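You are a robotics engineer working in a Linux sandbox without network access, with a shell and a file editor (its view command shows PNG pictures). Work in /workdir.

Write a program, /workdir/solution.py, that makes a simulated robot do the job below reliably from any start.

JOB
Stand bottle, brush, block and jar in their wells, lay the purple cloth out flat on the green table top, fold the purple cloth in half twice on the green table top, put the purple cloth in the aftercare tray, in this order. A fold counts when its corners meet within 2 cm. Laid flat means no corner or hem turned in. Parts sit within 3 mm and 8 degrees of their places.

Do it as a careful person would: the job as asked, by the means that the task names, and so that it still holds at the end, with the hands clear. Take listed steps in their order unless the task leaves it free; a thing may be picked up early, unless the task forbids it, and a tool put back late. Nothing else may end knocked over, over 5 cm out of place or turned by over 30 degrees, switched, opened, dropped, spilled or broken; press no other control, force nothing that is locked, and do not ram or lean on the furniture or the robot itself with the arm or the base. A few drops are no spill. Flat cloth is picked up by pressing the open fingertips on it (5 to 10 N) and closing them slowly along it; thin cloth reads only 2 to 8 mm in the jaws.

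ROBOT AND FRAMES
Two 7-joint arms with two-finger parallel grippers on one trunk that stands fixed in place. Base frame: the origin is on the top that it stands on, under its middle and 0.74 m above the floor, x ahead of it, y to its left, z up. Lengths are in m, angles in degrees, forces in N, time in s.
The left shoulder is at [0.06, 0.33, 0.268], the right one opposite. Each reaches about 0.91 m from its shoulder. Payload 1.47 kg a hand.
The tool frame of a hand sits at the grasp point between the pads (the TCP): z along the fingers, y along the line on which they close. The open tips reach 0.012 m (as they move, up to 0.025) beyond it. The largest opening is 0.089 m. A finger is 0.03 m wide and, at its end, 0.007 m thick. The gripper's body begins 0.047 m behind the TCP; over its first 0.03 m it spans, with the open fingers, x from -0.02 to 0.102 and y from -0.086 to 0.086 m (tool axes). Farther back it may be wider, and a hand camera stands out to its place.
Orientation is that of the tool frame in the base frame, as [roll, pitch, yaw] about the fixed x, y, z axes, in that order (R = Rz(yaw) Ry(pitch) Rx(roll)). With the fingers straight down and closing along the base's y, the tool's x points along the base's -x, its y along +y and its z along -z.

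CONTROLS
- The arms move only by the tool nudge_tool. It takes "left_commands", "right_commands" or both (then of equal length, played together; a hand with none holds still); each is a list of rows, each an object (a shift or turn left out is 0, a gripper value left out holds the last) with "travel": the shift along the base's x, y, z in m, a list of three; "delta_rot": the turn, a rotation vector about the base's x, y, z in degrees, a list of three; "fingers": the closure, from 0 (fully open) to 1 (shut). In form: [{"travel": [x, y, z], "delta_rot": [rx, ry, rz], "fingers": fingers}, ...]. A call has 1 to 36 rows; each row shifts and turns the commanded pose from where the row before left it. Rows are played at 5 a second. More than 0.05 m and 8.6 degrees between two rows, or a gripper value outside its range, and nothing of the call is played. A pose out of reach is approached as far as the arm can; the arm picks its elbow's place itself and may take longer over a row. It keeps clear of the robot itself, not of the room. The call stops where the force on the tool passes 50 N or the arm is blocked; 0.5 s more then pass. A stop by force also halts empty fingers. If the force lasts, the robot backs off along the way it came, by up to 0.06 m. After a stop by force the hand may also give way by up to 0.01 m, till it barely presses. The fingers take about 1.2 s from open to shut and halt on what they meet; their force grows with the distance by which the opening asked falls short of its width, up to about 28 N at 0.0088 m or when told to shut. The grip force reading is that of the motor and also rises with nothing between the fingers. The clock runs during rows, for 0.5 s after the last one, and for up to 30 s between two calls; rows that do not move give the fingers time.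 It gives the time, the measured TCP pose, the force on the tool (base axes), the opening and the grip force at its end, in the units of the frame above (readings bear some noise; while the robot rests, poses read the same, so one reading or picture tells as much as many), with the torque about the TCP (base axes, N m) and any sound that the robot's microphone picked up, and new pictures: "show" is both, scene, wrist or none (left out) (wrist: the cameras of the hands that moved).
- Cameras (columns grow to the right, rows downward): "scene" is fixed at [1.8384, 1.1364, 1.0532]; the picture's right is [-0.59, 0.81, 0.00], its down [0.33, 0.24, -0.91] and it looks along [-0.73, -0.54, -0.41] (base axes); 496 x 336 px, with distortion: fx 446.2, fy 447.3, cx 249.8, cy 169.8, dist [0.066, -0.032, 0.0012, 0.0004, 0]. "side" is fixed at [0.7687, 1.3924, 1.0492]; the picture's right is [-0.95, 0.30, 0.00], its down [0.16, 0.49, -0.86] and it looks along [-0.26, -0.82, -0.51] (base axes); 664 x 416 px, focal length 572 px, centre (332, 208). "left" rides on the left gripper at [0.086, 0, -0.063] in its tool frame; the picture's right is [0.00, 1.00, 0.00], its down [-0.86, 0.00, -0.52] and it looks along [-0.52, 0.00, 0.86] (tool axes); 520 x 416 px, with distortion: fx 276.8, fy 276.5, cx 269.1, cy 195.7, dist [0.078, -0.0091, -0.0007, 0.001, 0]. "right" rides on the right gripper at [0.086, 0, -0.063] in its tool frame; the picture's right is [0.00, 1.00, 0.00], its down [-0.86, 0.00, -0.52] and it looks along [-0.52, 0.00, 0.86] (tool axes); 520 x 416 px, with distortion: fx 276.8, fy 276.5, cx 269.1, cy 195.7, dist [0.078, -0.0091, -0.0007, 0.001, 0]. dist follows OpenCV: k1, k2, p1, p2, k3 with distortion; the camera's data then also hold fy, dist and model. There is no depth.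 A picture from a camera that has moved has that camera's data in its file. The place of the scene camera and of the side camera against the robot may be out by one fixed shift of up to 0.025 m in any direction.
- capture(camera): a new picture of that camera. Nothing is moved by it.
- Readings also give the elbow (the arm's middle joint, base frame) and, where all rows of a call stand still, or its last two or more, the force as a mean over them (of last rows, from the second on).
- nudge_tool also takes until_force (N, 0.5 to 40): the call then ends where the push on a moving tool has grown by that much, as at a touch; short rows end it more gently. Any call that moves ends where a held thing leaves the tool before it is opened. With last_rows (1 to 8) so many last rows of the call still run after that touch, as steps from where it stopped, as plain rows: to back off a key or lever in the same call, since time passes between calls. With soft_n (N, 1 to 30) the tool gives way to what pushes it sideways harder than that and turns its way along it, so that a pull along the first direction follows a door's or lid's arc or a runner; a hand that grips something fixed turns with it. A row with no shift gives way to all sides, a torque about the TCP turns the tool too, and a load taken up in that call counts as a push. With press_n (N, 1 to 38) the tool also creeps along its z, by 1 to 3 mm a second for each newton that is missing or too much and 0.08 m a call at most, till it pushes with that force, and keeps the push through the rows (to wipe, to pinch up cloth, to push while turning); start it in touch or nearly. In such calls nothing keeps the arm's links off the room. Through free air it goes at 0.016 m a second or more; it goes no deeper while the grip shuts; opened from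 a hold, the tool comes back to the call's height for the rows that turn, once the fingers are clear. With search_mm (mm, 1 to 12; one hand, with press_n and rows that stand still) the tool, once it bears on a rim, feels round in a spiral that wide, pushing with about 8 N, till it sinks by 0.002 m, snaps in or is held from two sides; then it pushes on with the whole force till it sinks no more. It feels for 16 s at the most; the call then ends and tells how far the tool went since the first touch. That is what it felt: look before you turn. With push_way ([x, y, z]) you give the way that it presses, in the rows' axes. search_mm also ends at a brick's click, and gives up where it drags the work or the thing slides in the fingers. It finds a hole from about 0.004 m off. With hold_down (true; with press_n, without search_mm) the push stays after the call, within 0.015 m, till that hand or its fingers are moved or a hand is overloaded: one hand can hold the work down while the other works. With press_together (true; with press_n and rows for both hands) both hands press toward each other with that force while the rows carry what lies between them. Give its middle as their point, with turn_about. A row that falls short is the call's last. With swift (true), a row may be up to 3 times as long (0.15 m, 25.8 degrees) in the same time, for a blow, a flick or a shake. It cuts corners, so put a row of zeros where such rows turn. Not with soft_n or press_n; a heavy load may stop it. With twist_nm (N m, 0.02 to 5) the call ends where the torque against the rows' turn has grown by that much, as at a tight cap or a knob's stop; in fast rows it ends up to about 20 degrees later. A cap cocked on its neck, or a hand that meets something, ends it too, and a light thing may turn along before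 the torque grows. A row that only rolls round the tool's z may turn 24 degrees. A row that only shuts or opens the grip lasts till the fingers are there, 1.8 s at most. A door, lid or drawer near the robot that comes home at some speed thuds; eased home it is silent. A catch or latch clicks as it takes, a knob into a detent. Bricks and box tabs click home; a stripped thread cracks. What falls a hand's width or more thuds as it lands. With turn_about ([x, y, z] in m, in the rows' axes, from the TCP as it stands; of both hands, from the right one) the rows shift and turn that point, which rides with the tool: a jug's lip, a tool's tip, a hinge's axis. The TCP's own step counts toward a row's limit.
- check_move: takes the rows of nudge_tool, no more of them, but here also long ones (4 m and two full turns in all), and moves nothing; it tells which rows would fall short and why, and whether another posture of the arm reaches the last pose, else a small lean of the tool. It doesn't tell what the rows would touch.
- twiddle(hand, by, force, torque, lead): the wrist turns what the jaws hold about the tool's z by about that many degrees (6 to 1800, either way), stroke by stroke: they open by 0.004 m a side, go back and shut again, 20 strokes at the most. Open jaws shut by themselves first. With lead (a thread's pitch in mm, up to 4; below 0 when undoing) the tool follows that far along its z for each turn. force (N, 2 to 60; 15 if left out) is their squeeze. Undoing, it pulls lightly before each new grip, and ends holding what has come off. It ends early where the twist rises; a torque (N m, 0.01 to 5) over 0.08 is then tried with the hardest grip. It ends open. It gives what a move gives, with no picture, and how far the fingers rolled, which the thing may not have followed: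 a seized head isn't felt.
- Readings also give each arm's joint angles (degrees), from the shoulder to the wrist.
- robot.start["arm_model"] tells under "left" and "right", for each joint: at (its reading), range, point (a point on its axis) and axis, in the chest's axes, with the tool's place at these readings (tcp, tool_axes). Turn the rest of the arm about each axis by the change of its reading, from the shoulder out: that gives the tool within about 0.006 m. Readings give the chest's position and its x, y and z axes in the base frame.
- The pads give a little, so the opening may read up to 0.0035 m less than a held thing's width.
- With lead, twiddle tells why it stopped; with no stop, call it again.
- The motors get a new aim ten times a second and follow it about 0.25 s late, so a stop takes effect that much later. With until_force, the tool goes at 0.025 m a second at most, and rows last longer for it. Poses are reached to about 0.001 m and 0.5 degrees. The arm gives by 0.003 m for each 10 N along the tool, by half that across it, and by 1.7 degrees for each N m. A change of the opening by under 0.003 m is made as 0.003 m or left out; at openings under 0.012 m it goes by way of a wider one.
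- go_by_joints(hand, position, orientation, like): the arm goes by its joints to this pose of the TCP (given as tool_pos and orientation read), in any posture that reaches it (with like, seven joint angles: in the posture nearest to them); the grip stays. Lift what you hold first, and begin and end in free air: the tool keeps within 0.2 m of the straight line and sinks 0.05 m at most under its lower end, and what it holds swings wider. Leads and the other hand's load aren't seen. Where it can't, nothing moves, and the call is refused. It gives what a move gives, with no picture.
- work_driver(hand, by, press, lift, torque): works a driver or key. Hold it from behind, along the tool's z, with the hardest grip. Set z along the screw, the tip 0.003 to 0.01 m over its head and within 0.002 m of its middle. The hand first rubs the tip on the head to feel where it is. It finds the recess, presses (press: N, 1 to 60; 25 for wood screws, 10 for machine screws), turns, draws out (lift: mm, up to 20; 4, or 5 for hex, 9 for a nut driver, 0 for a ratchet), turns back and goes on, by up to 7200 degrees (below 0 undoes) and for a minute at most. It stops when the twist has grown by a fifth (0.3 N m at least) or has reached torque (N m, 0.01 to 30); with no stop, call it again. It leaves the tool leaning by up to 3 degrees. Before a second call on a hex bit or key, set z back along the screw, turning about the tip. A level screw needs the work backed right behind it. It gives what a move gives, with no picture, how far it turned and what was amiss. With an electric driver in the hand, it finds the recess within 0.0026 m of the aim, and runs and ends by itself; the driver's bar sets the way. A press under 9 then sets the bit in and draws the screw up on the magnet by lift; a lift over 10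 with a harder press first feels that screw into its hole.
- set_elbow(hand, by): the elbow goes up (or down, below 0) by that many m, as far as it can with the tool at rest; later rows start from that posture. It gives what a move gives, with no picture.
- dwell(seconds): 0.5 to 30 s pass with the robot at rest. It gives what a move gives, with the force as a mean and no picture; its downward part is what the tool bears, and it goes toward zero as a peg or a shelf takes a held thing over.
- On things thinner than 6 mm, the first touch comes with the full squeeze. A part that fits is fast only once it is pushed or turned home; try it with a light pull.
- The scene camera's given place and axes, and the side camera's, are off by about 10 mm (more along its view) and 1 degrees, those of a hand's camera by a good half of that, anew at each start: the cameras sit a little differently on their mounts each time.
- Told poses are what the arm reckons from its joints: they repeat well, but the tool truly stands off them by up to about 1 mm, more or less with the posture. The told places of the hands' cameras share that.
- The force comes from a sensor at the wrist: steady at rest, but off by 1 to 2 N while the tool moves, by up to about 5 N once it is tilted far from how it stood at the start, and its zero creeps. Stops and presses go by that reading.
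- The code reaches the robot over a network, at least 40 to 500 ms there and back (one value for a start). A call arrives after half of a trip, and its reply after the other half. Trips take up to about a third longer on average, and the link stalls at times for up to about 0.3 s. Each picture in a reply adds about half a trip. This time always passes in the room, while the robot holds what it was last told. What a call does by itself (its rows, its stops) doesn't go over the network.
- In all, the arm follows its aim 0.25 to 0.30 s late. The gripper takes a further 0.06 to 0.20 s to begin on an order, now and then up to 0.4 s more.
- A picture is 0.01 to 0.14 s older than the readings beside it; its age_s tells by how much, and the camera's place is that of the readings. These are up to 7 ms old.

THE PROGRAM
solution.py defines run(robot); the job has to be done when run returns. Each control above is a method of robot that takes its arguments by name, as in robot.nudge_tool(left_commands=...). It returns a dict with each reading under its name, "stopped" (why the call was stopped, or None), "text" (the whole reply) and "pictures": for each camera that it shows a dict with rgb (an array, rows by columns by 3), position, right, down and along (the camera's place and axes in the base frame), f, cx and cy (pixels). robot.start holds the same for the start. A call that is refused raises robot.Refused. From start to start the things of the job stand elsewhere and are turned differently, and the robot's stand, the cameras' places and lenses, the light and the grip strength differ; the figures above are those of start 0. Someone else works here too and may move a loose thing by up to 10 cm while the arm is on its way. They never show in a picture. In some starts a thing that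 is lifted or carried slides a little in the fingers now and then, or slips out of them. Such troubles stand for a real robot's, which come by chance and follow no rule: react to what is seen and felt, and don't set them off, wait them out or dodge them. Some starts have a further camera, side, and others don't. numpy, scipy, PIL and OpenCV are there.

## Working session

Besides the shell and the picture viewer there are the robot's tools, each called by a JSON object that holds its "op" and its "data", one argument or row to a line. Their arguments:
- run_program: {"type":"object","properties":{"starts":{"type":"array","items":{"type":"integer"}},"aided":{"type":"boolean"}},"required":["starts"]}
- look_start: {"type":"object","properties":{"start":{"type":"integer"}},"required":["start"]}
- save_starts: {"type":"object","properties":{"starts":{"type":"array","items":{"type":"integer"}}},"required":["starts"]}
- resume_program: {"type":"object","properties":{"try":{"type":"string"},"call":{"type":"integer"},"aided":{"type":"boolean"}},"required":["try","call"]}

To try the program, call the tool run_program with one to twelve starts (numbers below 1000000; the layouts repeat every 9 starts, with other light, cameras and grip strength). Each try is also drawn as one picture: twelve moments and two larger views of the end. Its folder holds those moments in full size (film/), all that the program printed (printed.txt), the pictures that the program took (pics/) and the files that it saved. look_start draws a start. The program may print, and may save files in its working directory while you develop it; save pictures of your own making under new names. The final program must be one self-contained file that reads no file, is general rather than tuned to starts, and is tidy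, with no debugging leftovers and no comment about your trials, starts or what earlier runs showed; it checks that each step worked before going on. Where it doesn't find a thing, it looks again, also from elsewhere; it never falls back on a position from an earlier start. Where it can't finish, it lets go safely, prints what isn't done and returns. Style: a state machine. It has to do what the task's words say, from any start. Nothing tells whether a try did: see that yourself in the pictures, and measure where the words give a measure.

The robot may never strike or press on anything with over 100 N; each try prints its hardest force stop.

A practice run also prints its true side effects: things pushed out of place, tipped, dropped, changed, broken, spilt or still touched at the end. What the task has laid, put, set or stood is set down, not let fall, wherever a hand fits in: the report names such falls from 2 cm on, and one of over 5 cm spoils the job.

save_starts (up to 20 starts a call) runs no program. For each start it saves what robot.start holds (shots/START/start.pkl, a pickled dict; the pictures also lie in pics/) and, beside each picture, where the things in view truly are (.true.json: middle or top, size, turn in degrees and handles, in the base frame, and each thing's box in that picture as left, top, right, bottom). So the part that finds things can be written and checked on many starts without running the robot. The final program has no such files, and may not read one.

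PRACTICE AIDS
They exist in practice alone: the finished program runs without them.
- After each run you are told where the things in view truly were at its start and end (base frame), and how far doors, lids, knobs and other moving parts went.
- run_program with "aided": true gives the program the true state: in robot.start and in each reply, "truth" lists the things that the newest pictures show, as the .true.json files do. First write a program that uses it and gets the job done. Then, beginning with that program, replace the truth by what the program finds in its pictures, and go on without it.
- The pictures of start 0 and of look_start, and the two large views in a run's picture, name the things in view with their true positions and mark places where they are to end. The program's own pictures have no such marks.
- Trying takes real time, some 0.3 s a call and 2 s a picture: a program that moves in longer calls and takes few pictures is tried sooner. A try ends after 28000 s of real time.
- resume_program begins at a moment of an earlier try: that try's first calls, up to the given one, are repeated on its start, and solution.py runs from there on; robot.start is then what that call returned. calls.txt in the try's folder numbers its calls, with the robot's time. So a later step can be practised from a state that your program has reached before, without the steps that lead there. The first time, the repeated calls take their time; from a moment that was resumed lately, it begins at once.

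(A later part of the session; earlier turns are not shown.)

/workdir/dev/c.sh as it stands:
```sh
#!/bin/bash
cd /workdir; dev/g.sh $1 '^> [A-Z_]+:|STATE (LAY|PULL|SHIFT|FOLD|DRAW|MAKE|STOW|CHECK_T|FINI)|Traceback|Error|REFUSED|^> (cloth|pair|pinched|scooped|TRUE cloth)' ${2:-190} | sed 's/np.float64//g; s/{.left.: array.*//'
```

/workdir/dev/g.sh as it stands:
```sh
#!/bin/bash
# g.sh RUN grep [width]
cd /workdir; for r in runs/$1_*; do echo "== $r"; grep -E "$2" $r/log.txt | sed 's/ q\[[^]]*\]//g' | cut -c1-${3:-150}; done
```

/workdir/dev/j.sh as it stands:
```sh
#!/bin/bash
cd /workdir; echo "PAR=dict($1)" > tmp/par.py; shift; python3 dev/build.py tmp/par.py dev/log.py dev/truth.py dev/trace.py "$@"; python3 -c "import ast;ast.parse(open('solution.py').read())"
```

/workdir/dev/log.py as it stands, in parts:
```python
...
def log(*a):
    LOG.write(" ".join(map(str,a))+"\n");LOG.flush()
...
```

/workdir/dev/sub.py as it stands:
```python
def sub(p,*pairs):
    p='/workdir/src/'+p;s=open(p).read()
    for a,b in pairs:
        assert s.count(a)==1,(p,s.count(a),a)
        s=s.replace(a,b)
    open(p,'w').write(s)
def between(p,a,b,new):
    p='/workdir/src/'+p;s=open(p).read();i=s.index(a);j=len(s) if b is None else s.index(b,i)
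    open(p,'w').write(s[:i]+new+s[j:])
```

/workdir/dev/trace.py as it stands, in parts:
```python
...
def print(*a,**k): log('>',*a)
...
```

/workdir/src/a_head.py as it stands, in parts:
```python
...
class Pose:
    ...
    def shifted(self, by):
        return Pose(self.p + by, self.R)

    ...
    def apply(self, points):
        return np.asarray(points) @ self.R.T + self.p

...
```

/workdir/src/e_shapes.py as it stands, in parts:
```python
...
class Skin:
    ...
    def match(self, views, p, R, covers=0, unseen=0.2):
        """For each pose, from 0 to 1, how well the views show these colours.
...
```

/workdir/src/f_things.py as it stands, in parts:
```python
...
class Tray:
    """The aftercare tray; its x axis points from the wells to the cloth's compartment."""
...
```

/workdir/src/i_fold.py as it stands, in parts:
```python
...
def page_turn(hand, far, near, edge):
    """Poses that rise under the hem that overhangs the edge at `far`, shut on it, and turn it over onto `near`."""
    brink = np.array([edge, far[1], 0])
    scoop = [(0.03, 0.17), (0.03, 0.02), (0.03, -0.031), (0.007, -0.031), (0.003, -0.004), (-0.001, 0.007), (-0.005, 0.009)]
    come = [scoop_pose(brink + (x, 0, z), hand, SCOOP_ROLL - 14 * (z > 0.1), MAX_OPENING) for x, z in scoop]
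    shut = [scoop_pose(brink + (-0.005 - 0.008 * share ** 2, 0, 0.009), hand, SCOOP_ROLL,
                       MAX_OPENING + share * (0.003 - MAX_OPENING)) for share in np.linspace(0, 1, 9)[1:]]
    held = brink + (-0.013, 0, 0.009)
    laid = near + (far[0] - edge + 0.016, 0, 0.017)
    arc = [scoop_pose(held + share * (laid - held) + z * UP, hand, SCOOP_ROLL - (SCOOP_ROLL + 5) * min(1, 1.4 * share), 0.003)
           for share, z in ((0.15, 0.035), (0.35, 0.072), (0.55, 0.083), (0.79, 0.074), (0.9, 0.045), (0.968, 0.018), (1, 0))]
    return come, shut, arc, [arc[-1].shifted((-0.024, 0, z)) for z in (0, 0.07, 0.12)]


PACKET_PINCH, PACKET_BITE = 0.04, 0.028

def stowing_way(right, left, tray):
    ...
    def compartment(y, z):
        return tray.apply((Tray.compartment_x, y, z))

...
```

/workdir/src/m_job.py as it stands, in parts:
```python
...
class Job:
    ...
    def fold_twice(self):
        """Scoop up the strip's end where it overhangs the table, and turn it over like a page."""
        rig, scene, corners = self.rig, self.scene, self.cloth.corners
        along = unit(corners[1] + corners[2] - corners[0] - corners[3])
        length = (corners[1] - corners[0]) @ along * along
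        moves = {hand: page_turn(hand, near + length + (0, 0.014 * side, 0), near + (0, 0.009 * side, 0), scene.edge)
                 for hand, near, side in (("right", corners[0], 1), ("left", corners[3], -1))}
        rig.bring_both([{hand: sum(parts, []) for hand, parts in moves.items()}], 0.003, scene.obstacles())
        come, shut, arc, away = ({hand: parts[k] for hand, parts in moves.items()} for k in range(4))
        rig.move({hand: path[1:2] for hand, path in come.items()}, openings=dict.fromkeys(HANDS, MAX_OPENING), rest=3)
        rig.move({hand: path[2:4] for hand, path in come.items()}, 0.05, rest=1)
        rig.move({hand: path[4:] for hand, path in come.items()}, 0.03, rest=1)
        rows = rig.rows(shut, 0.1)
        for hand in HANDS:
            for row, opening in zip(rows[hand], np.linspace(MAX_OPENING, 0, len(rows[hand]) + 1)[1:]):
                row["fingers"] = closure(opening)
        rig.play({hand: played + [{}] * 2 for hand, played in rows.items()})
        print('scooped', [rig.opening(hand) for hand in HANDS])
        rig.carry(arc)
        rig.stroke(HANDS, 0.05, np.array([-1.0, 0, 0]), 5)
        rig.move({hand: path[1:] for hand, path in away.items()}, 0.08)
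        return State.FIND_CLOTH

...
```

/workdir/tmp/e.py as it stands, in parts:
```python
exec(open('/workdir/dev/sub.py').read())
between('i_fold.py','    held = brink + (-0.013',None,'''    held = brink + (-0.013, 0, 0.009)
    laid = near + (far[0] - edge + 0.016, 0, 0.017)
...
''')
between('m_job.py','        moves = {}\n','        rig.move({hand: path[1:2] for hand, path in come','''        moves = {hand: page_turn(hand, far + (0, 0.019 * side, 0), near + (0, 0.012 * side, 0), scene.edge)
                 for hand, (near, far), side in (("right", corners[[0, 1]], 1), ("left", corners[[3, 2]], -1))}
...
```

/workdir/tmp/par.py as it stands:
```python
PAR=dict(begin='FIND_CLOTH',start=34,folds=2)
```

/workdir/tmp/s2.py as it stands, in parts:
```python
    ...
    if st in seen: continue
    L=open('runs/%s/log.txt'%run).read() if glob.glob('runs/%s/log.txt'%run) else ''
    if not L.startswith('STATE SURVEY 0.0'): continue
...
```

```bash
cd /workdir && python3 - <<'E'
exec(open('/workdir/dev/sub.py').read())
sub('i_fold.py',("[arc[-1].shifted((-0.024, 0, z)) for z in (0, 0.07, 0.12)]","[arc[-1].shifted((x, 0, z)) for x, z in ((-0.024, 0), (-0.024, 0.04), (0.06, 0.11))]"),
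("PACKET_PINCH, PACKET_BITE = 0.04, 0.028","PACKET_PINCH, PACKET_BITE = 0.032, 0.02"))
E
dev/j.sh "begin='FIND_CLOTH',start=28,folds=1,at=(0.42,-0.09,0),film=('STOW_CLOTH',)"
```

```text
(no output)
```

{"op": "resume_program", "data": {
  "try": "062_start28",
  "call": 168,
  "aided": true
}}

```text
start 28: the program ran to its end; ended at 442 s after 39 calls; force stops 0; side effects: none; picture: runs/069_start28/film.png
truly, at the start (base frame, m): aftercare tray middle [0.288, -0.376, 0.014], turned 89.0 degrees; chain wash bottle middle [0.164, -0.109, 0.04], turned 126.0 degrees; chain brush middle [0.238, -0.128, 0.038], turned 94.0 degrees; buffing block middle [0.415, -0.167, 0.03], turned 61.0 degrees; polish jar middle [0.486, -0.286, 0.021], turned 66.0 degrees; purple cloth middle [0.341, 0.232, 0.012], its own corners [[0.458, 0.135, 0.026], [0.464, 0.327, 0.003], [0.195, 0.302, 0.001], [0.205, 0.142, 0.007]], 63% lying open; green table top top [0.185, -0.072, 0.0], turned -90.0 degrees; aftercare tray top [0.32, -0.376, 0.004], turned -91.0 degrees; wooden tray middle [0.299, 0.153, 0.009], turned 81.0 degrees
truly, at the end (base frame, m): aftercare tray middle [0.287, -0.376, 0.014], turned 89.0 degrees; chain wash bottle middle [0.194, -0.442, 0.044], turned 126.0 degrees; chain brush middle [0.195, -0.4, 0.042], turned 74.0 degrees; buffing block middle [0.196, -0.362, 0.034], turned 89.0 degrees; polish jar middle [0.196, -0.313, 0.025], turned 66.0 degrees; purple cloth middle [0.313, -0.376, 0.008], its own corners [[0.239, -0.314, 0.008], [0.246, -0.308, 0.01], [0.242, -0.32, 0.012], [0.248, -0.314, 0.005]], 27% lying open; green table top top [0.185, -0.072, 0.0], turned -90.0 degrees; aftercare tray top [0.319, -0.376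, 0.004], turned -91.0 degrees; wooden tray middle [0.312, 0.134, 0.009], turned 80.0 degrees; battery pack middle [0.27, 0.468, 0.025], turned 90.0 degrees; red lead middle [0.385, 0.538, 0.003]; yellow lead middle [0.465, 0.538, 0.003]; lens stand middle [0.269, 0.57, 0.055], turned 90.0 degrees
```

```bash
cd /workdir; dev/c.sh 069 170 | tail -11; dev/j.sh "begin='FIND_CLOTH',start=34,folds=1,at=(0.42,-0.09,0),film=('STOW_CLOTH',)"
```

```text
STATE FOLD_TWICE 369.6 n 2
> pair 0.017147729237703458 
> scooped [0.0028, 0.0028]
> cloth [[0.2632, -0.1465], [0.4031, -0.1706], [0.416, -0.0288], [0.2749, -0.0119]] [0.142  0.1424 0.1421 0.135 ] 0.259 -0.1281
> TRUE cloth [[275, -158, 3], [260, -148, 3], [273, -152, 8], [276, -148, 1]] dist [18, 8, 10, 14, 16, 9] {'lies_open': 0.27}
STATE STOW_CLOTH 406.6 n 15
> pinched [0.0056]
STATE CHECK_TRAY 434.4 n 32
> cloth [[0.2429, -0.447], [0.3834, -0.4414], [0.3757, -0.2975], [0.2403, -0.3152]] [0.1406 0.1441 0.1365 0.1319] 0.254
> TRUE cloth [[239, -314, 8], [246, -308, 10], [242, -320, 12], [248, -314, 5]] dist [9, 8, 9, 13, 8, 11] {'lies_open': 0.27}
STATE FINISH 442.0 n 37
```

{"op": "resume_program", "data": {
  "try": "062_start34",
  "call": 168,
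  "aided": true
}}

```text
start 34: the program ran to its end; ended at 412 s after 36 calls; force stops 0; side effects: none; picture: runs/070_start34/film.png
truly, at the start (base frame, m): aftercare tray middle [0.372, -0.402, 0.014], turned 93.0 degrees; chain wash bottle middle [0.273, -0.257, 0.04], turned 66.0 degrees; chain brush middle [0.23, -0.166, 0.038], turned 57.0 degrees; buffing block middle [0.356, -0.131, 0.03], turned 54.0 degrees; polish jar middle [0.493, -0.118, 0.021], turned 116.0 degrees; purple cloth middle [0.341, 0.233, 0.011], its own corners [[0.443, 0.186, 0.003], [0.467, 0.328, 0.003], [0.196, 0.299, 0.001], [0.204, 0.145, 0.007]], 61% lying open; green table top top [0.185, -0.072, 0.0], turned -90.0 degrees; aftercare tray top [0.404, -0.4, 0.004], turned -87.0 degrees; wooden tray middle [0.262, 0.129, 0.009], turned 84.0 degrees
truly, at the end (base frame, m): aftercare tray middle [0.373, -0.405, 0.014], turned 92.0 degrees; chain wash bottle middle [0.283, -0.476, 0.044], turned 66.0 degrees; chain brush middle [0.281, -0.434, 0.042], turned 12.0 degrees; buffing block middle [0.28, -0.396, 0.034], turned 92.0 degrees; polish jar middle [0.279, -0.347, 0.025], turned 116.0 degrees; purple cloth middle [0.4, -0.403, 0.008], its own corners [[0.322, -0.346, 0.007], [0.329, -0.341, 0.009], [0.327, -0.349, 0.01], [0.329, -0.345, 0.005]], 26% lying open; green table top top [0.185, -0.072, 0.0], turned -90.0 degrees; aftercare tray top [0.405, -0.404, 0.004], turned -88.0 degrees; wooden tray middle [0.262, 0.129, 0.009], turned 84.0 degrees; battery pack middle [0.27, 0.468, 0.025], turned 90.0 degrees; red lead middle [0.385, 0.538, 0.003]; yellow lead middle [0.465, 0.538, 0.003]; lens stand middle [0.269, 0.57, 0.055],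 turned 90.0 degrees
```

```bash
cd /workdir; dev/c.sh 070 170 | tail -11
```

```text
STATE FOLD_TWICE 344.6 n 2
> pair 0.01612927772874406 
> scooped [0.0028, 0.0028]
> cloth [[0.2673, -0.1537], [0.4079, -0.1693], [0.4135, -0.0283], [0.2734, -0.0173]] [0.1415 0.1411 0.1405 0.1366] 0.256 -0.1306
> TRUE cloth [[279, -164, 3], [266, -154, 4], [276, -157, 7], [280, -156, 1]] dist [16, 9, 8, 11, 14, 7] {'lies_open': 0.27}
STATE STOW_CLOTH 380.0 n 15
> pinched [0.0056]
STATE CHECK_TRAY 406.1 n 32
> cloth [[0.3376, -0.4791], [0.4726, -0.4638], [0.463, -0.3231], [0.3236, -0.3486]] [0.1359 0.1411 0.1417 0.1312] 0.249
> TRUE cloth [[322, -346, 7], [329, -341, 9], [327, -349, 10], [329, -345, 5]] dist [9, 7, 7, 8, 6, 7] {'lies_open': 0.26}
STATE FINISH 412.0 n 34
```

```bash
cd /workdir && python3 - <<'E'
exec(open('/workdir/dev/sub.py').read())
sub('i_fold.py',("far[0] - edge + 0.016, 0, 0.017","far[0] - edge + 0.019, 0, 0.017"),("tray.apply((Tray.compartment_x, y, z))","tray.apply((Tray.compartment_x + 0.005, y, z))"))
sub('m_job.py',("near + (0, 0.009 * side, 0)","near + (0, 0.009 * side - 0.003, 0)"))
E
dev/j.sh ""
```

```text
(no output)
```

{"op": "run_program", "data": {
  "starts": [36,37,38,39,40,41,42,43,44],
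  "aided": true
}}

```text
start 36: the program ran to its end; ended at 488 s after 215 calls; force stops 0; side effects: none; picture: runs/071_start36/film.png
truly, at the start (base frame, m): aftercare tray middle [0.339, -0.394, 0.014], turned 86.0 degrees; chain wash bottle middle [0.187, -0.213, 0.04], turned 103.0 degrees; chain brush middle [0.267, -0.153, 0.038], turned 98.0 degrees; buffing block middle [0.357, -0.254, 0.03], turned 100.0 degrees; polish jar middle [0.466, -0.194, 0.021], turned 91.0 degrees; purple cloth middle [0.341, 0.231, 0.013], its own corners [[0.457, 0.168, 0.001], [0.467, 0.327, 0.003], [0.196, 0.3, 0.001], [0.206, 0.143, 0.007]], 62% lying open; green table top top [0.185, -0.073, 0.0], turned -90.0 degrees; aftercare tray top [0.371, -0.396, 0.004], turned -94.0 degrees; wooden tray middle [0.228, 0.145, 0.009], turned 85.0 degrees
truly, at the end (base frame, m): aftercare tray middle [0.339, -0.393, 0.014], turned 86.0 degrees; chain wash bottle middle [0.242, -0.454, 0.044], turned 103.0 degrees; chain brush middle [0.245, -0.411, 0.042], turned 77.0 degrees; buffing block middle [0.248, -0.374, 0.034], turned 85.0 degrees; polish jar middle [0.251, -0.325, 0.025], turned 90.0 degrees; purple cloth middle [0.362, -0.141, 0.001], its own corners [[0.52, -0.019, 0.001], [0.246, 0.02, 0.001], [0.227, -0.257, 0.001], [0.479, -0.294, 0.002]], 100% lying open; green table top top [0.185, -0.073, 0.0], turned -90.0 degrees; aftercare tray top [0.371, -0.395, 0.004], turned -94.0 degrees; wooden tray middle [0.228, 0.145, 0.009], turned 85.0 degrees; battery pack middle [0.27, 0.468, 0.025], turned 90.0 degrees; red lead middle [0.385, 0.538, 0.003]; yellow lead middle [0.465, 0.538, 0.003]; lens stand middle [0.269, 0.57, 0.055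], turned 90.0 degrees

start 37: the program ran to its end; ended at 691 s after 258 calls; force stops 0; side effects: none; picture: runs/071_start37/film.png
truly, at the start (base frame, m): aftercare tray middle [0.288, -0.376, 0.014], turned 89.0 degrees; chain wash bottle middle [0.164, -0.109, 0.04], turned 126.0 degrees; chain brush middle [0.238, -0.128, 0.038], turned 94.0 degrees; buffing block middle [0.415, -0.167, 0.03], turned 61.0 degrees; polish jar middle [0.486, -0.286, 0.021], turned 66.0 degrees; purple cloth middle [0.341, 0.232, 0.012], its own corners [[0.458, 0.135, 0.026], [0.464, 0.327, 0.003], [0.195, 0.302, 0.001], [0.205, 0.142, 0.007]], 63% lying open; green table top top [0.185, -0.072, 0.0], turned -90.0 degrees; aftercare tray top [0.32, -0.376, 0.004], turned -91.0 degrees; wooden tray middle [0.299, 0.153, 0.009], turned 81.0 degrees
truly, at the end (base frame, m): aftercare tray middle [0.287, -0.377, 0.014], turned 88.0 degrees; chain wash bottle middle [0.193, -0.443, 0.044], turned 125.0 degrees; chain brush middle [0.194, -0.4, 0.042], turned 74.0 degrees; buffing block middle [0.195, -0.363, 0.034], turned 88.0 degrees; polish jar middle [0.197, -0.314, 0.025], turned 66.0 degrees; purple cloth middle [0.328, -0.387, 0.011], its own corners [[0.268, -0.308, 0.011], [0.26, -0.314, 0.007], [0.286, -0.31, 0.005], [0.355, -0.428, 0.028]], 26% lying open; green table top top [0.185, -0.072, 0.0], turned -90.0 degrees; aftercare tray top [0.319, -0.378, 0.004], turned -92.0 degrees; wooden tray middle [0.299, 0.153, 0.009], turned 81.0 degrees; battery pack middle [0.27, 0.468, 0.025], turned 90.0 degrees; red lead middle [0.385, 0.538, 0.003]; yellow lead middle [0.465, 0.538, 0.003]; lens stand middle [0.269, 0.57, 0.055],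 turned 90.0 degrees

start 38: the program ran to its end; ended at 428 s after 198 calls; force stops 0; side effects: none; picture: runs/071_start38/film.png
truly, at the start (base frame, m): aftercare tray middle [0.357, -0.382, 0.014], turned 88.0 degrees; chain wash bottle middle [0.359, -0.16, 0.04], turned 76.0 degrees; chain brush middle [0.26, -0.176, 0.038], turned 77.0 degrees; buffing block middle [0.353, -0.112, 0.03], turned 113.0 degrees; polish jar middle [0.442, -0.112, 0.021], turned 86.0 degrees; purple cloth middle [0.341, 0.232, 0.013], its own corners [[0.453, 0.169, 0.001], [0.467, 0.329, 0.003], [0.196, 0.301, 0.001], [0.205, 0.143, 0.007]], 61% lying open; green table top top [0.185, -0.072, 0.0], turned -90.0 degrees; aftercare tray top [0.389, -0.383, 0.004], turned -92.0 degrees; wooden tray middle [0.245, 0.145, 0.009], turned 82.0 degrees
truly, at the end (base frame, m): aftercare tray middle [0.357, -0.384, 0.014], turned 87.0 degrees; chain wash bottle middle [0.262, -0.446, 0.044], turned 74.0 degrees; chain brush middle [0.264, -0.404, 0.042], turned 30.0 degrees; buffing block middle [0.266, -0.366, 0.034], turned 86.0 degrees; polish jar middle [0.269, -0.319, 0.025], turned 87.0 degrees; purple cloth middle [0.395, -0.384, 0.008], its own corners [[0.331, -0.313, 0.007], [0.334, -0.309, 0.011], [0.325, -0.333, 0.01], [0.336, -0.312, 0.005]], 27% lying open; green table top top [0.185, -0.072, 0.0], turned -90.0 degrees; aftercare tray top [0.389, -0.386, 0.004], turned -93.0 degrees; wooden tray middle [0.245, 0.145, 0.009], turned 82.0 degrees; battery pack middle [0.27, 0.468, 0.025], turned 90.0 degrees; red lead middle [0.385, 0.538, 0.003]; yellow lead middle [0.465, 0.538, 0.003]; lens stand middle [0.269, 0.57, 0.055], turned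 90.0 degrees

start 39: the program ran to its end; ended at 485 s after 201 calls; force stops 0; side effects: none; picture: runs/071_start39/film.png
truly, at the start (base frame, m): aftercare tray middle [0.369, -0.384, 0.014], turned 89.0 degrees; chain wash bottle middle [0.346, -0.155, 0.04], turned 124.0 degrees; chain brush middle [0.2, -0.131, 0.038], turned 78.0 degrees; buffing block middle [0.333, -0.235, 0.03], turned 71.0 degrees; polish jar middle [0.481, -0.157, 0.021], turned 67.0 degrees; purple cloth middle [0.341, 0.231, 0.015], its own corners [[0.459, 0.183, 0.006], [0.465, 0.319, 0.023], [0.198, 0.301, 0.006], [0.205, 0.143, 0.007]], 60% lying open; green table top top [0.185, -0.072, 0.0], turned -90.0 degrees; aftercare tray top [0.401, -0.384, 0.004], turned -91.0 degrees; wooden tray middle [0.303, 0.222, 0.009], turned 91.0 degrees
truly, at the end (base frame, m): aftercare tray middle [0.37, -0.385, 0.014], turned 89.0 degrees; chain wash bottle middle [0.276, -0.451, 0.044], turned 123.0 degrees; chain brush middle [0.277, -0.409, 0.042], turned 32.0 degrees; buffing block middle [0.279, -0.372, 0.034], turned 89.0 degrees; polish jar middle [0.28, -0.322, 0.025], turned 70.0 degrees; purple cloth middle [0.405, -0.387, 0.008], its own corners [[0.335, -0.322, 0.007], [0.333, -0.322, 0.009], [0.331, -0.333, 0.01], [0.341, -0.324, 0.005]], 27% lying open; green table top top [0.185, -0.072, 0.0], turned -90.0 degrees; aftercare tray top [0.402, -0.386, 0.004], turned -91.0 degrees; wooden tray middle [0.303, 0.222, 0.009], turned 91.0 degrees; battery pack middle [0.27, 0.468, 0.025], turned 90.0 degrees; red lead middle [0.385, 0.538, 0.003]; yellow lead middle [0.465, 0.538, 0.003]; lens stand middle [0.269, 0.57, 0.055], turned 90.0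 degrees

start 40: the program ran to its end; ended at 446 s after 167 calls; force stops 0; side effects: none; picture: runs/071_start40/film.png
truly, at the start (base frame, m): aftercare tray middle [0.339, -0.39, 0.014], turned 84.0 degrees; chain wash bottle middle [0.207, -0.148, 0.04], turned 53.0 degrees; chain brush middle [0.245, -0.201, 0.038], turned 113.0 degrees; buffing block middle [0.321, -0.172, 0.03], turned 81.0 degrees; polish jar middle [0.432, -0.148, 0.021], turned 116.0 degrees; purple cloth middle [0.341, 0.232, 0.013], its own corners [[0.452, 0.19, 0.009], [0.468, 0.327, 0.003], [0.196, 0.3, 0.001], [0.204, 0.144, 0.007]], 61% lying open; green table top top [0.185, -0.073, 0.0], turned -90.0 degrees; aftercare tray top [0.371, -0.393, 0.004], turned -96.0 degrees; wooden tray middle [0.271, 0.138, 0.009], turned 94.0 degrees
truly, at the end (base frame, m): aftercare tray middle [0.337, -0.394, 0.014], turned 82.0 degrees; chain wash bottle middle [0.237, -0.448, 0.044], turned 51.0 degrees; chain brush middle [0.243, -0.406, 0.042], turned 67.0 degrees; buffing block middle [0.248, -0.368, 0.034], turned 82.0 degrees; polish jar middle [0.254, -0.321, 0.025], turned 116.0 degrees; purple cloth middle [0.363, -0.1, 0.001], its own corners [[0.249, -0.265, 0.001], [0.521, -0.215, 0.002], [0.471, 0.057, 0.005], [0.27, -0.029, 0.001]], 100% lying open; green table top top [0.185, -0.073, 0.0], turned -90.0 degrees; aftercare tray top [0.369, -0.398, 0.004], turned -98.0 degrees; wooden tray middle [0.271, 0.138, 0.009], turned 94.0 degrees; battery pack middle [0.27, 0.468, 0.025], turned 90.0 degrees; red lead middle [0.385, 0.538, 0.003]; yellow lead middle [0.465, 0.538, 0.003]; lens stand middle [0.269, 0.57, 0.055], turned 90.0 degrees

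start 41: the program ran to its end; ended at 411 s after 182 calls; force stops 0; side effects: none; picture: runs/071_start41/film.png
truly, at the start (base frame, m): aftercare tray middle [0.379, -0.384, 0.014], turned 90.0 degrees; chain wash bottle middle [0.257, -0.12, 0.04], turned 106.0 degrees; chain brush middle [0.313, -0.132, 0.038], turned 110.0 degrees; buffing block middle [0.405, -0.221, 0.03], turned 89.0 degrees; polish jar middle [0.464, -0.135, 0.021], turned 109.0 degrees; purple cloth middle [0.341, 0.23, 0.014], its own corners [[0.463, 0.172, 0.006], [0.462, 0.318, 0.006], [0.196, 0.299, 0.008], [0.204, 0.143, 0.007]], 60% lying open; green table top top [0.185, -0.073, 0.0], turned -90.0 degrees; aftercare tray top [0.411, -0.384, 0.004], turned -90.0 degrees; wooden tray middle [0.338, 0.216, 0.009], turned 93.0 degrees
truly, at the end (base frame, m): aftercare tray middle [0.379, -0.383, 0.014], turned 90.0 degrees; chain wash bottle middle [0.287, -0.451, 0.044], turned 107.0 degrees; chain brush middle [0.287, -0.409, 0.042], turned 111.0 degrees; buffing block middle [0.287, -0.372, 0.034], turned 91.0 degrees; polish jar middle [0.287, -0.322, 0.025], turned 109.0 degrees; purple cloth middle [0.413, -0.383, 0.008], its own corners [[0.341, -0.321, 0.007], [0.341, -0.32, 0.008], [0.34, -0.33, 0.01], [0.347, -0.322, 0.005]], 27% lying open; green table top top [0.185, -0.073, 0.0], turned -90.0 degrees; aftercare tray top [0.411, -0.383, 0.004], turned -90.0 degrees; wooden tray middle [0.339, 0.216, 0.009], turned 93.0 degrees; battery pack middle [0.27, 0.468, 0.025], turned 90.0 degrees; red lead middle [0.385, 0.538, 0.003]; yellow lead middle [0.465, 0.538, 0.003]; lens stand middle [0.269, 0.57, 0.055], turned 90.0 degrees

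start 42: the program ran to its end; ended at 614 s after 259 calls; force stops 0; side effects: none; picture: runs/071_start42/film.png
truly, at the start (base frame, m): aftercare tray middle [0.378, -0.397, 0.014], turned 88.0 degrees; chain wash bottle middle [0.306, -0.148, 0.04], turned 52.0 degrees; chain brush middle [0.245, -0.127, 0.038], turned 65.0 degrees; buffing block middle [0.349, -0.235, 0.03], turned 117.0 degrees; polish jar middle [0.416, -0.135, 0.021], turned 98.0 degrees; purple cloth middle [0.341, 0.235, 0.011], its own corners [[0.455, 0.157, 0.001], [0.467, 0.328, 0.003], [0.196, 0.299, 0.001], [0.208, 0.145, 0.006]], 61% lying open; green table top top [0.185, -0.073, 0.0], turned -90.0 degrees; aftercare tray top [0.41, -0.398, 0.004], turned -92.0 degrees; wooden tray middle [0.277, 0.115, 0.009], turned 70.0 degrees
truly, at the end (base frame, m): aftercare tray middle [0.377, -0.401, 0.014], turned 86.0 degrees; chain wash bottle middle [0.28, -0.461, 0.044], turned 50.0 degrees; chain brush middle [0.283, -0.419, 0.042], turned 43.0 degrees; buffing block middle [0.287, -0.382, 0.034], turned 85.0 degrees; polish jar middle [0.289, -0.333, 0.025], turned 98.0 degrees; purple cloth middle [0.415, -0.406, 0.008], its own corners [[0.353, -0.331, 0.005], [0.353, -0.332, 0.007], [0.36, -0.33, 0.012], [0.357, -0.347, 0.015]], 26% lying open; green table top top [0.185, -0.073, 0.0], turned -90.0 degrees; aftercare tray top [0.409, -0.403, 0.004], turned -94.0 degrees; wooden tray middle [0.282, 0.149, 0.009], turned 78.0 degrees; battery pack middle [0.27, 0.468, 0.025], turned 90.0 degrees; red lead middle [0.385, 0.538, 0.003]; yellow lead middle [0.465, 0.538, 0.003]; lens stand middle [0.269, 0.57, 0.055], turned 90.0 degrees

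start 43: the program ran to its end; ended at 529 s after 224 calls; force stops 0; side effects: none; picture: runs/071_start43/film.png
truly, at the start (base frame, m): aftercare tray middle [0.372, -0.402, 0.014], turned 93.0 degrees; chain wash bottle middle [0.273, -0.257, 0.04], turned 66.0 degrees; chain brush middle [0.23, -0.166, 0.038], turned 57.0 degrees; buffing block middle [0.356, -0.131, 0.03], turned 54.0 degrees; polish jar middle [0.493, -0.118, 0.021], turned 116.0 degrees; purple cloth middle [0.341, 0.233, 0.011], its own corners [[0.443, 0.186, 0.003], [0.467, 0.327, 0.003], [0.196, 0.299, 0.001], [0.204, 0.145, 0.007]], 61% lying open; green table top top [0.185, -0.073, 0.0], turned -90.0 degrees; aftercare tray top [0.404, -0.4, 0.004], turned -87.0 degrees; wooden tray middle [0.262, 0.129, 0.009], turned 84.0 degrees
truly, at the end (base frame, m): aftercare tray middle [0.373, -0.403, 0.014], turned 92.0 degrees; chain wash bottle middle [0.283, -0.474, 0.044], turned 65.0 degrees; chain brush middle [0.281, -0.432, 0.042], turned 11.0 degrees; buffing block middle [0.28, -0.394, 0.034], turned 92.0 degrees; polish jar middle [0.279, -0.346, 0.025], turned 115.0 degrees; purple cloth middle [0.386, -0.133, 0.001], its own corners [[0.247, -0.276, 0.001], [0.522, -0.272, 0.002], [0.521, 0.005, 0.001], [0.261, -0.018, 0.001]], 100% lying open; green table top top [0.185, -0.073, 0.0], turned -90.0 degrees; aftercare tray top [0.405, -0.402, 0.004], turned -88.0 degrees; wooden tray middle [0.262, 0.129, 0.009], turned 84.0 degrees; battery pack middle [0.27, 0.468, 0.025], turned 90.0 degrees; red lead middle [0.385, 0.538, 0.003]; yellow lead middle [0.465, 0.538, 0.003]; lens stand middle [0.269, 0.57, 0.055], turned 90.0 degrees

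start 44: the program ran to its end; ended at 413 s after 189 calls; force stops 0; side effects: none; picture: runs/071_start44/film.png
truly, at the start (base frame, m): aftercare tray middle [0.301, -0.399, 0.014], turned 85.0 degrees; chain wash bottle middle [0.176, -0.23, 0.04], turned 62.0 degrees; chain brush middle [0.257, -0.221, 0.038], turned 96.0 degrees; buffing block middle [0.328, -0.251, 0.03], turned 90.0 degrees; polish jar middle [0.472, -0.19, 0.021], turned 129.0 degrees; purple cloth middle [0.341, 0.238, 0.01], its own corners [[0.447, 0.18, 0.001], [0.468, 0.328, 0.003], [0.196, 0.3, 0.001], [0.207, 0.143, 0.007]], 61% lying open; green table top top [0.185, -0.072, 0.0], turned -90.0 degrees; aftercare tray top [0.333, -0.401, 0.004], turned -95.0 degrees; wooden tray middle [0.272, 0.119, 0.009], turned 103.0 degrees
truly, at the end (base frame, m): aftercare tray middle [0.301, -0.399, 0.014], turned 86.0 degrees; chain wash bottle middle [0.204, -0.459, 0.044], turned 82.0 degrees; chain brush middle [0.244, -0.219, 0.038], turned 92.0 degrees; buffing block middle [0.211, -0.38, 0.034], turned 85.0 degrees; polish jar middle [0.214, -0.33, 0.025], turned 129.0 degrees; purple cloth middle [0.334, -0.402, 0.008], its own corners [[0.269, -0.33, 0.007], [0.268, -0.333, 0.009], [0.261, -0.35, 0.009], [0.276, -0.333, 0.005]], 27% lying open; green table top top [0.185, -0.072, 0.0], turned -90.0 degrees; aftercare tray top [0.333, -0.401, 0.004], turned -94.0 degrees; wooden tray middle [0.272, 0.139, 0.009], turned 98.0 degrees; battery pack middle [0.27, 0.468, 0.025], turned 90.0 degrees; red lead middle [0.385, 0.538, 0.003]; yellow lead middle [0.465, 0.538, 0.003]; lens stand middle [0.269, 0.57, 0.055], turned 90.0 degrees
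```

```bash
cd /workdir; cat > dev/sum.py <<'E'
# sum.py RUN : one line a start: states (short), troubles, final corner spread
import sys,glob,re
S=dict(SURVEY='S',FIND_PARTS='f',REACH_PART='r',GRIP_PART='g',CARRY_PART='',SEAT_PART='s',CHECK_PART='',PUT_BACK_PART='B',FIND_CLOTH='.',MAKE_ROOM='M',DRAW_CLOTH='D',LAY_FLAT='L',PULL_BACK='P',FOLD_ONCE='1',FOLD_TWICE='2',STOW_CLOTH='T',CHECK_TRAY='c',FINISH='!')
for r in sorted(glob.glob('/workdir/runs/%s_*'%sys.argv[1])):
    L=open(r+'/log.txt').read().split('\n');o='';tr=[];last=''
    for l in L:
        if l.startswith('STATE'):
            s=l.split()[1]
            if s in('FOLD_TWICE','STOW_CLOTH','FINISH') and last:
                C=eval(last[last.index('[['):last.index(']]')+2]);d=eval(last.split('dist ')[1].split(' {')[0])
                o+='(%d)'%(max(d[2],d[3]) if s=='FOLD_TWICE' and d[2]<100 else max(d) if s!='FOLD_TWICE' else max(d[0],d[5]));last=''
            o+=S.get(s,'<'+s+'>')
        elif l.startswith('> TRUE cloth [['): last=l
        elif re.match(r'> [A-Z_]+:',l) or 'Error' in l: tr.append(l[2:100]);o+='X'
    print(r.split('/')[-1],'L%d'%(int(r.split('start')[1])%9),o)
    for t in dict.fromkeys(tr): print('     ',tr.count(t),'x',t)
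E
python3 dev/sum.py 071
```

```text
071_start36 L0 Srgsrgsrgsrgsf.MD.L.P.L.P.L.P.L(391)!
071_start37 L1 SrgsrgsrgsrgsXf.MD.L.P.L.L.P.1.(40)2.(153)Tc(150)!
      1 x SEAT_PART: the arm fell short
071_start38 L2 Srgsrrrgsrgsrgsf.MD.L.P.1.(5)2.(13)Tc(26)!
071_start39 L3 SrgsrgsrgsrgXfrgsf.MD.L.P.1.(7)2.(14)Tc(14)!
      1 x CARRY_PART: stopped in row 6 (right hand): the held thing left the tool; the commanded pose is now
071_start40 L4 Srgsrgsrgsrgsf.MD.L.P.L.P.LX.L(391)!
      1 x LAY_FLAT: the arms cannot take this together
071_start41 L5 Srgsrgsrgsrgsf.MD.L.P.1.(7)2.(12)Tc(12)!
071_start42 L6 SrgsrgsrgsXBfrgsrgsf.MD.L.P.L.P.1.(4)2.(14)Tc(19)!
      1 x SEAT_PART: the tray is not where it was
071_start43 L7 Srgsrgsrgsrrgsf.MD.L.P.L.P.L.P.L(392)!
071_start44 L8 Sfrgsrgsrgsf.MD.L.P.1.(9)2.(17)Tc(23)!
```

```bash
cd /workdir && cat dev/cl.py | head -30; for s in 36 40 43 37; do grep -E 'capture .* FIND_CLOTH|^STATE (LAY|PULL|DRAW|FOLD)|TRUE cloth' runs/071_start$s/log.txt | awk '/capture/{n=$1} /TRUE/{print n, $0}/STATE/{printf "%s ",$2}' | sed 's/> TRUE cloth//; s/dist.*open.:/ /' | cut -c1-130; echo; done
```

```text
# cl.py RUN... : rectified top views of every FIND_CLOTH capture
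exec(open('/workdir/dev/data.py').read())
def top(v,x0=0.14,x1=0.58,y0=-0.36,y1=0.08,res=0.00115,z=0.002):
    xs=np.arange(x1,x0,-res);ys=np.arange(y1,y0,-res)
    P=np.stack(np.broadcast_arrays(xs[:,None],ys[None,:],z),-1);px=v.project(P).astype(np.float32)
    im=cv2.remap(bgr(v),px[...,0],px[...,1],cv2.INTER_CUBIC)
    c=v.truth and tr_get(v.truth,'purple cloth')
    if c:
        for p in c['own_corners']: cv2.circle(im,(int((y1-p[1])/res),int((x1-p[0])/res)),4,(0,255,255),1)
    return im
if __name__=='__main__':
    ims=[]
    for a in sys.argv[1:]:
        run,_,ns=a.partition(':');V,fit=calibrated(run)
        for n,v in V.items():
            if (str(n) in ns.split(',')) if ns else (v.tag=='FIND_CLOTH' and v.hand=='right'):
                im=top(v);cv2.putText(im,'%s #%d'%(run,n),(3,14),0,0.45,(0,0,0),1);ims.append(im)
    while len(ims)%4: ims.append(ims[0]*0)
    cv2.imwrite('/workdir/tmp/m.png',np.vstack([np.hstack(ims[i:i+4]) for i in range(0,len(ims),4)]))
#94  [[457, 168, 1], [467, 327, 3], [196, 300, 1], [206, 143, 7]]   0.62}
DRAW_CLOTH #107  [[417, -167, 1], [504, -19, 3], [228, -27, 1], [339, -193, 1]]   0.84}
LAY_FLAT #126  [[308, -270, 1], [527, -283, 1], [549, -24, -38], [323, 4, 4]]   0.9}
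PULL_BACK #140  [[230, -260, 1], [465, -274, 1], [525, -4, 1], [251, 14, 4]]   0.99}
LAY_FLAT #160  [[322, 11, 1], [302, -265, 1], [529, -282, 1], [550, -22, -41]]   0.9}
PULL_BACK #174  [[248, 16, 1], [225, -261, 1], [463, -278, 1], [526, -11, 3]]   0.97}
LAY_FLAT #194  [[549, -15, -41], [323, 8, 1], [340, -266, 1], [556, -276, -30]]   0.91}
PULL_BACK #215  [[520, -19, 1], [246, 20, 1], [227, -257, 1], [479, -294, 2]]   1.0}
LAY_FLAT 

#87  [[452, 190, 9], [468, 327, 3], [196, 300, 1], [204, 144, 7]]   0.61}
DRAW_CLOTH #100  [[431, -160, 1], [465, 9, 3], [197, -63, 1], [324, -225, 1]]   0.87}
LAY_FLAT #117  [[327, -262, 1], [551, -263, -53], [556, 13, -52], [392, -36, 1]]   0.8}
PULL_BACK #132  [[247, -265, 1], [519, -220, 2], [472, 54, 1], [272, -28, 1]]   0.99}
LAY_FLAT #150  [[333, -252, 1], [555, -256, -59], [555, 21, -64], [399, -26, 1]]   0.78}
PULL_BACK #165  [[249, -265, 1], [521, -215, 2], [471, 57, 5], [270, -29, 1]]   1.0}
LAY_FLAT #167  [[249, -265, 1], [521, -215, 2], [471, 57, 5], [270, -29, 1]]   1.0}
LAY_FLAT 

#96  [[443, 186, 3], [467, 327, 3], [196, 299, 1], [204, 145, 7]]   0.61}
DRAW_CLOTH #109  [[406, -191, 1], [520, -33, 3], [241, -41, 1], [332, -199, 1]]   0.75}
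LAY_FLAT #125  [[327, -287, 1], [552, -284, -52], [555, -10, -50], [340, -39, 1]]   0.84}
PULL_BACK #146  [[245, -274, 1], [521, -277, 1], [523, 1, 1], [262, -22, 1]]   1.0}
LAY_FLAT #164  [[327, -284, 1], [553, -282, -53], [555, -7, -52], [342, -32, 1]]   0.83}
PULL_BACK #185  [[248, -274, 1], [523, -271, 2], [522, 6, 1], [261, -19, 1]]   1.0}
LAY_FLAT #204  [[325, -286, 1], [554, -281, -51], [558, -6, -50], [339, -32, 1]]   0.85}
PULL_BACK #224  [[247, -276, 1], [522, -272, 2], [521, 5, 1], [261, -18, 1]]   1.0}
LAY_FLAT 

#91  [[458, 135, 26], [464, 327, 3], [195, 302, 1], [205, 142, 7]]   0.63}
DRAW_CLOTH #104  [[404, -166, 1], [436, 24, 3], [230, -20, 1], [351, -164, 1]]   0.66}
LAY_FLAT #123  [[354, -109, 1], [570, -13, -30], [410, -185, 4], [493, -285, 8]]   0.44}
PULL_BACK #143  [[249, -2, 1], [498, -46, 1], [254, -99, 4], [249, -253, 4]]   0.49}
LAY_FLAT #163  [[548, -16, -53], [567, -236, -20], [382, -80, 8], [327, -11, 2]]   0.6}
LAY_FLAT #182  [[550, -288, -43], [319, -281, 1], [324, -4, 3], [551, -22, -46]]   0.88}
PULL_BACK #206  [[514, -271, 1], [239, -259, 1], [247, 21, 2], [521, 0, 1]]   1.0}
FOLD_ONCE #230  [[560, -140, -1], [286, -145, 1], [280, -116, 1], [523, -125, 1]]   0.5}
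FOLD_TWICE #243  [[272, -144, 4], [281, -146, 1], [272, -118, 1], [369, -26, 17]]   0.26}
#243  [[268, -308, 11], [260, -314, 7], [286, -310, 5], [355, -428, 28]]   0.26}
```

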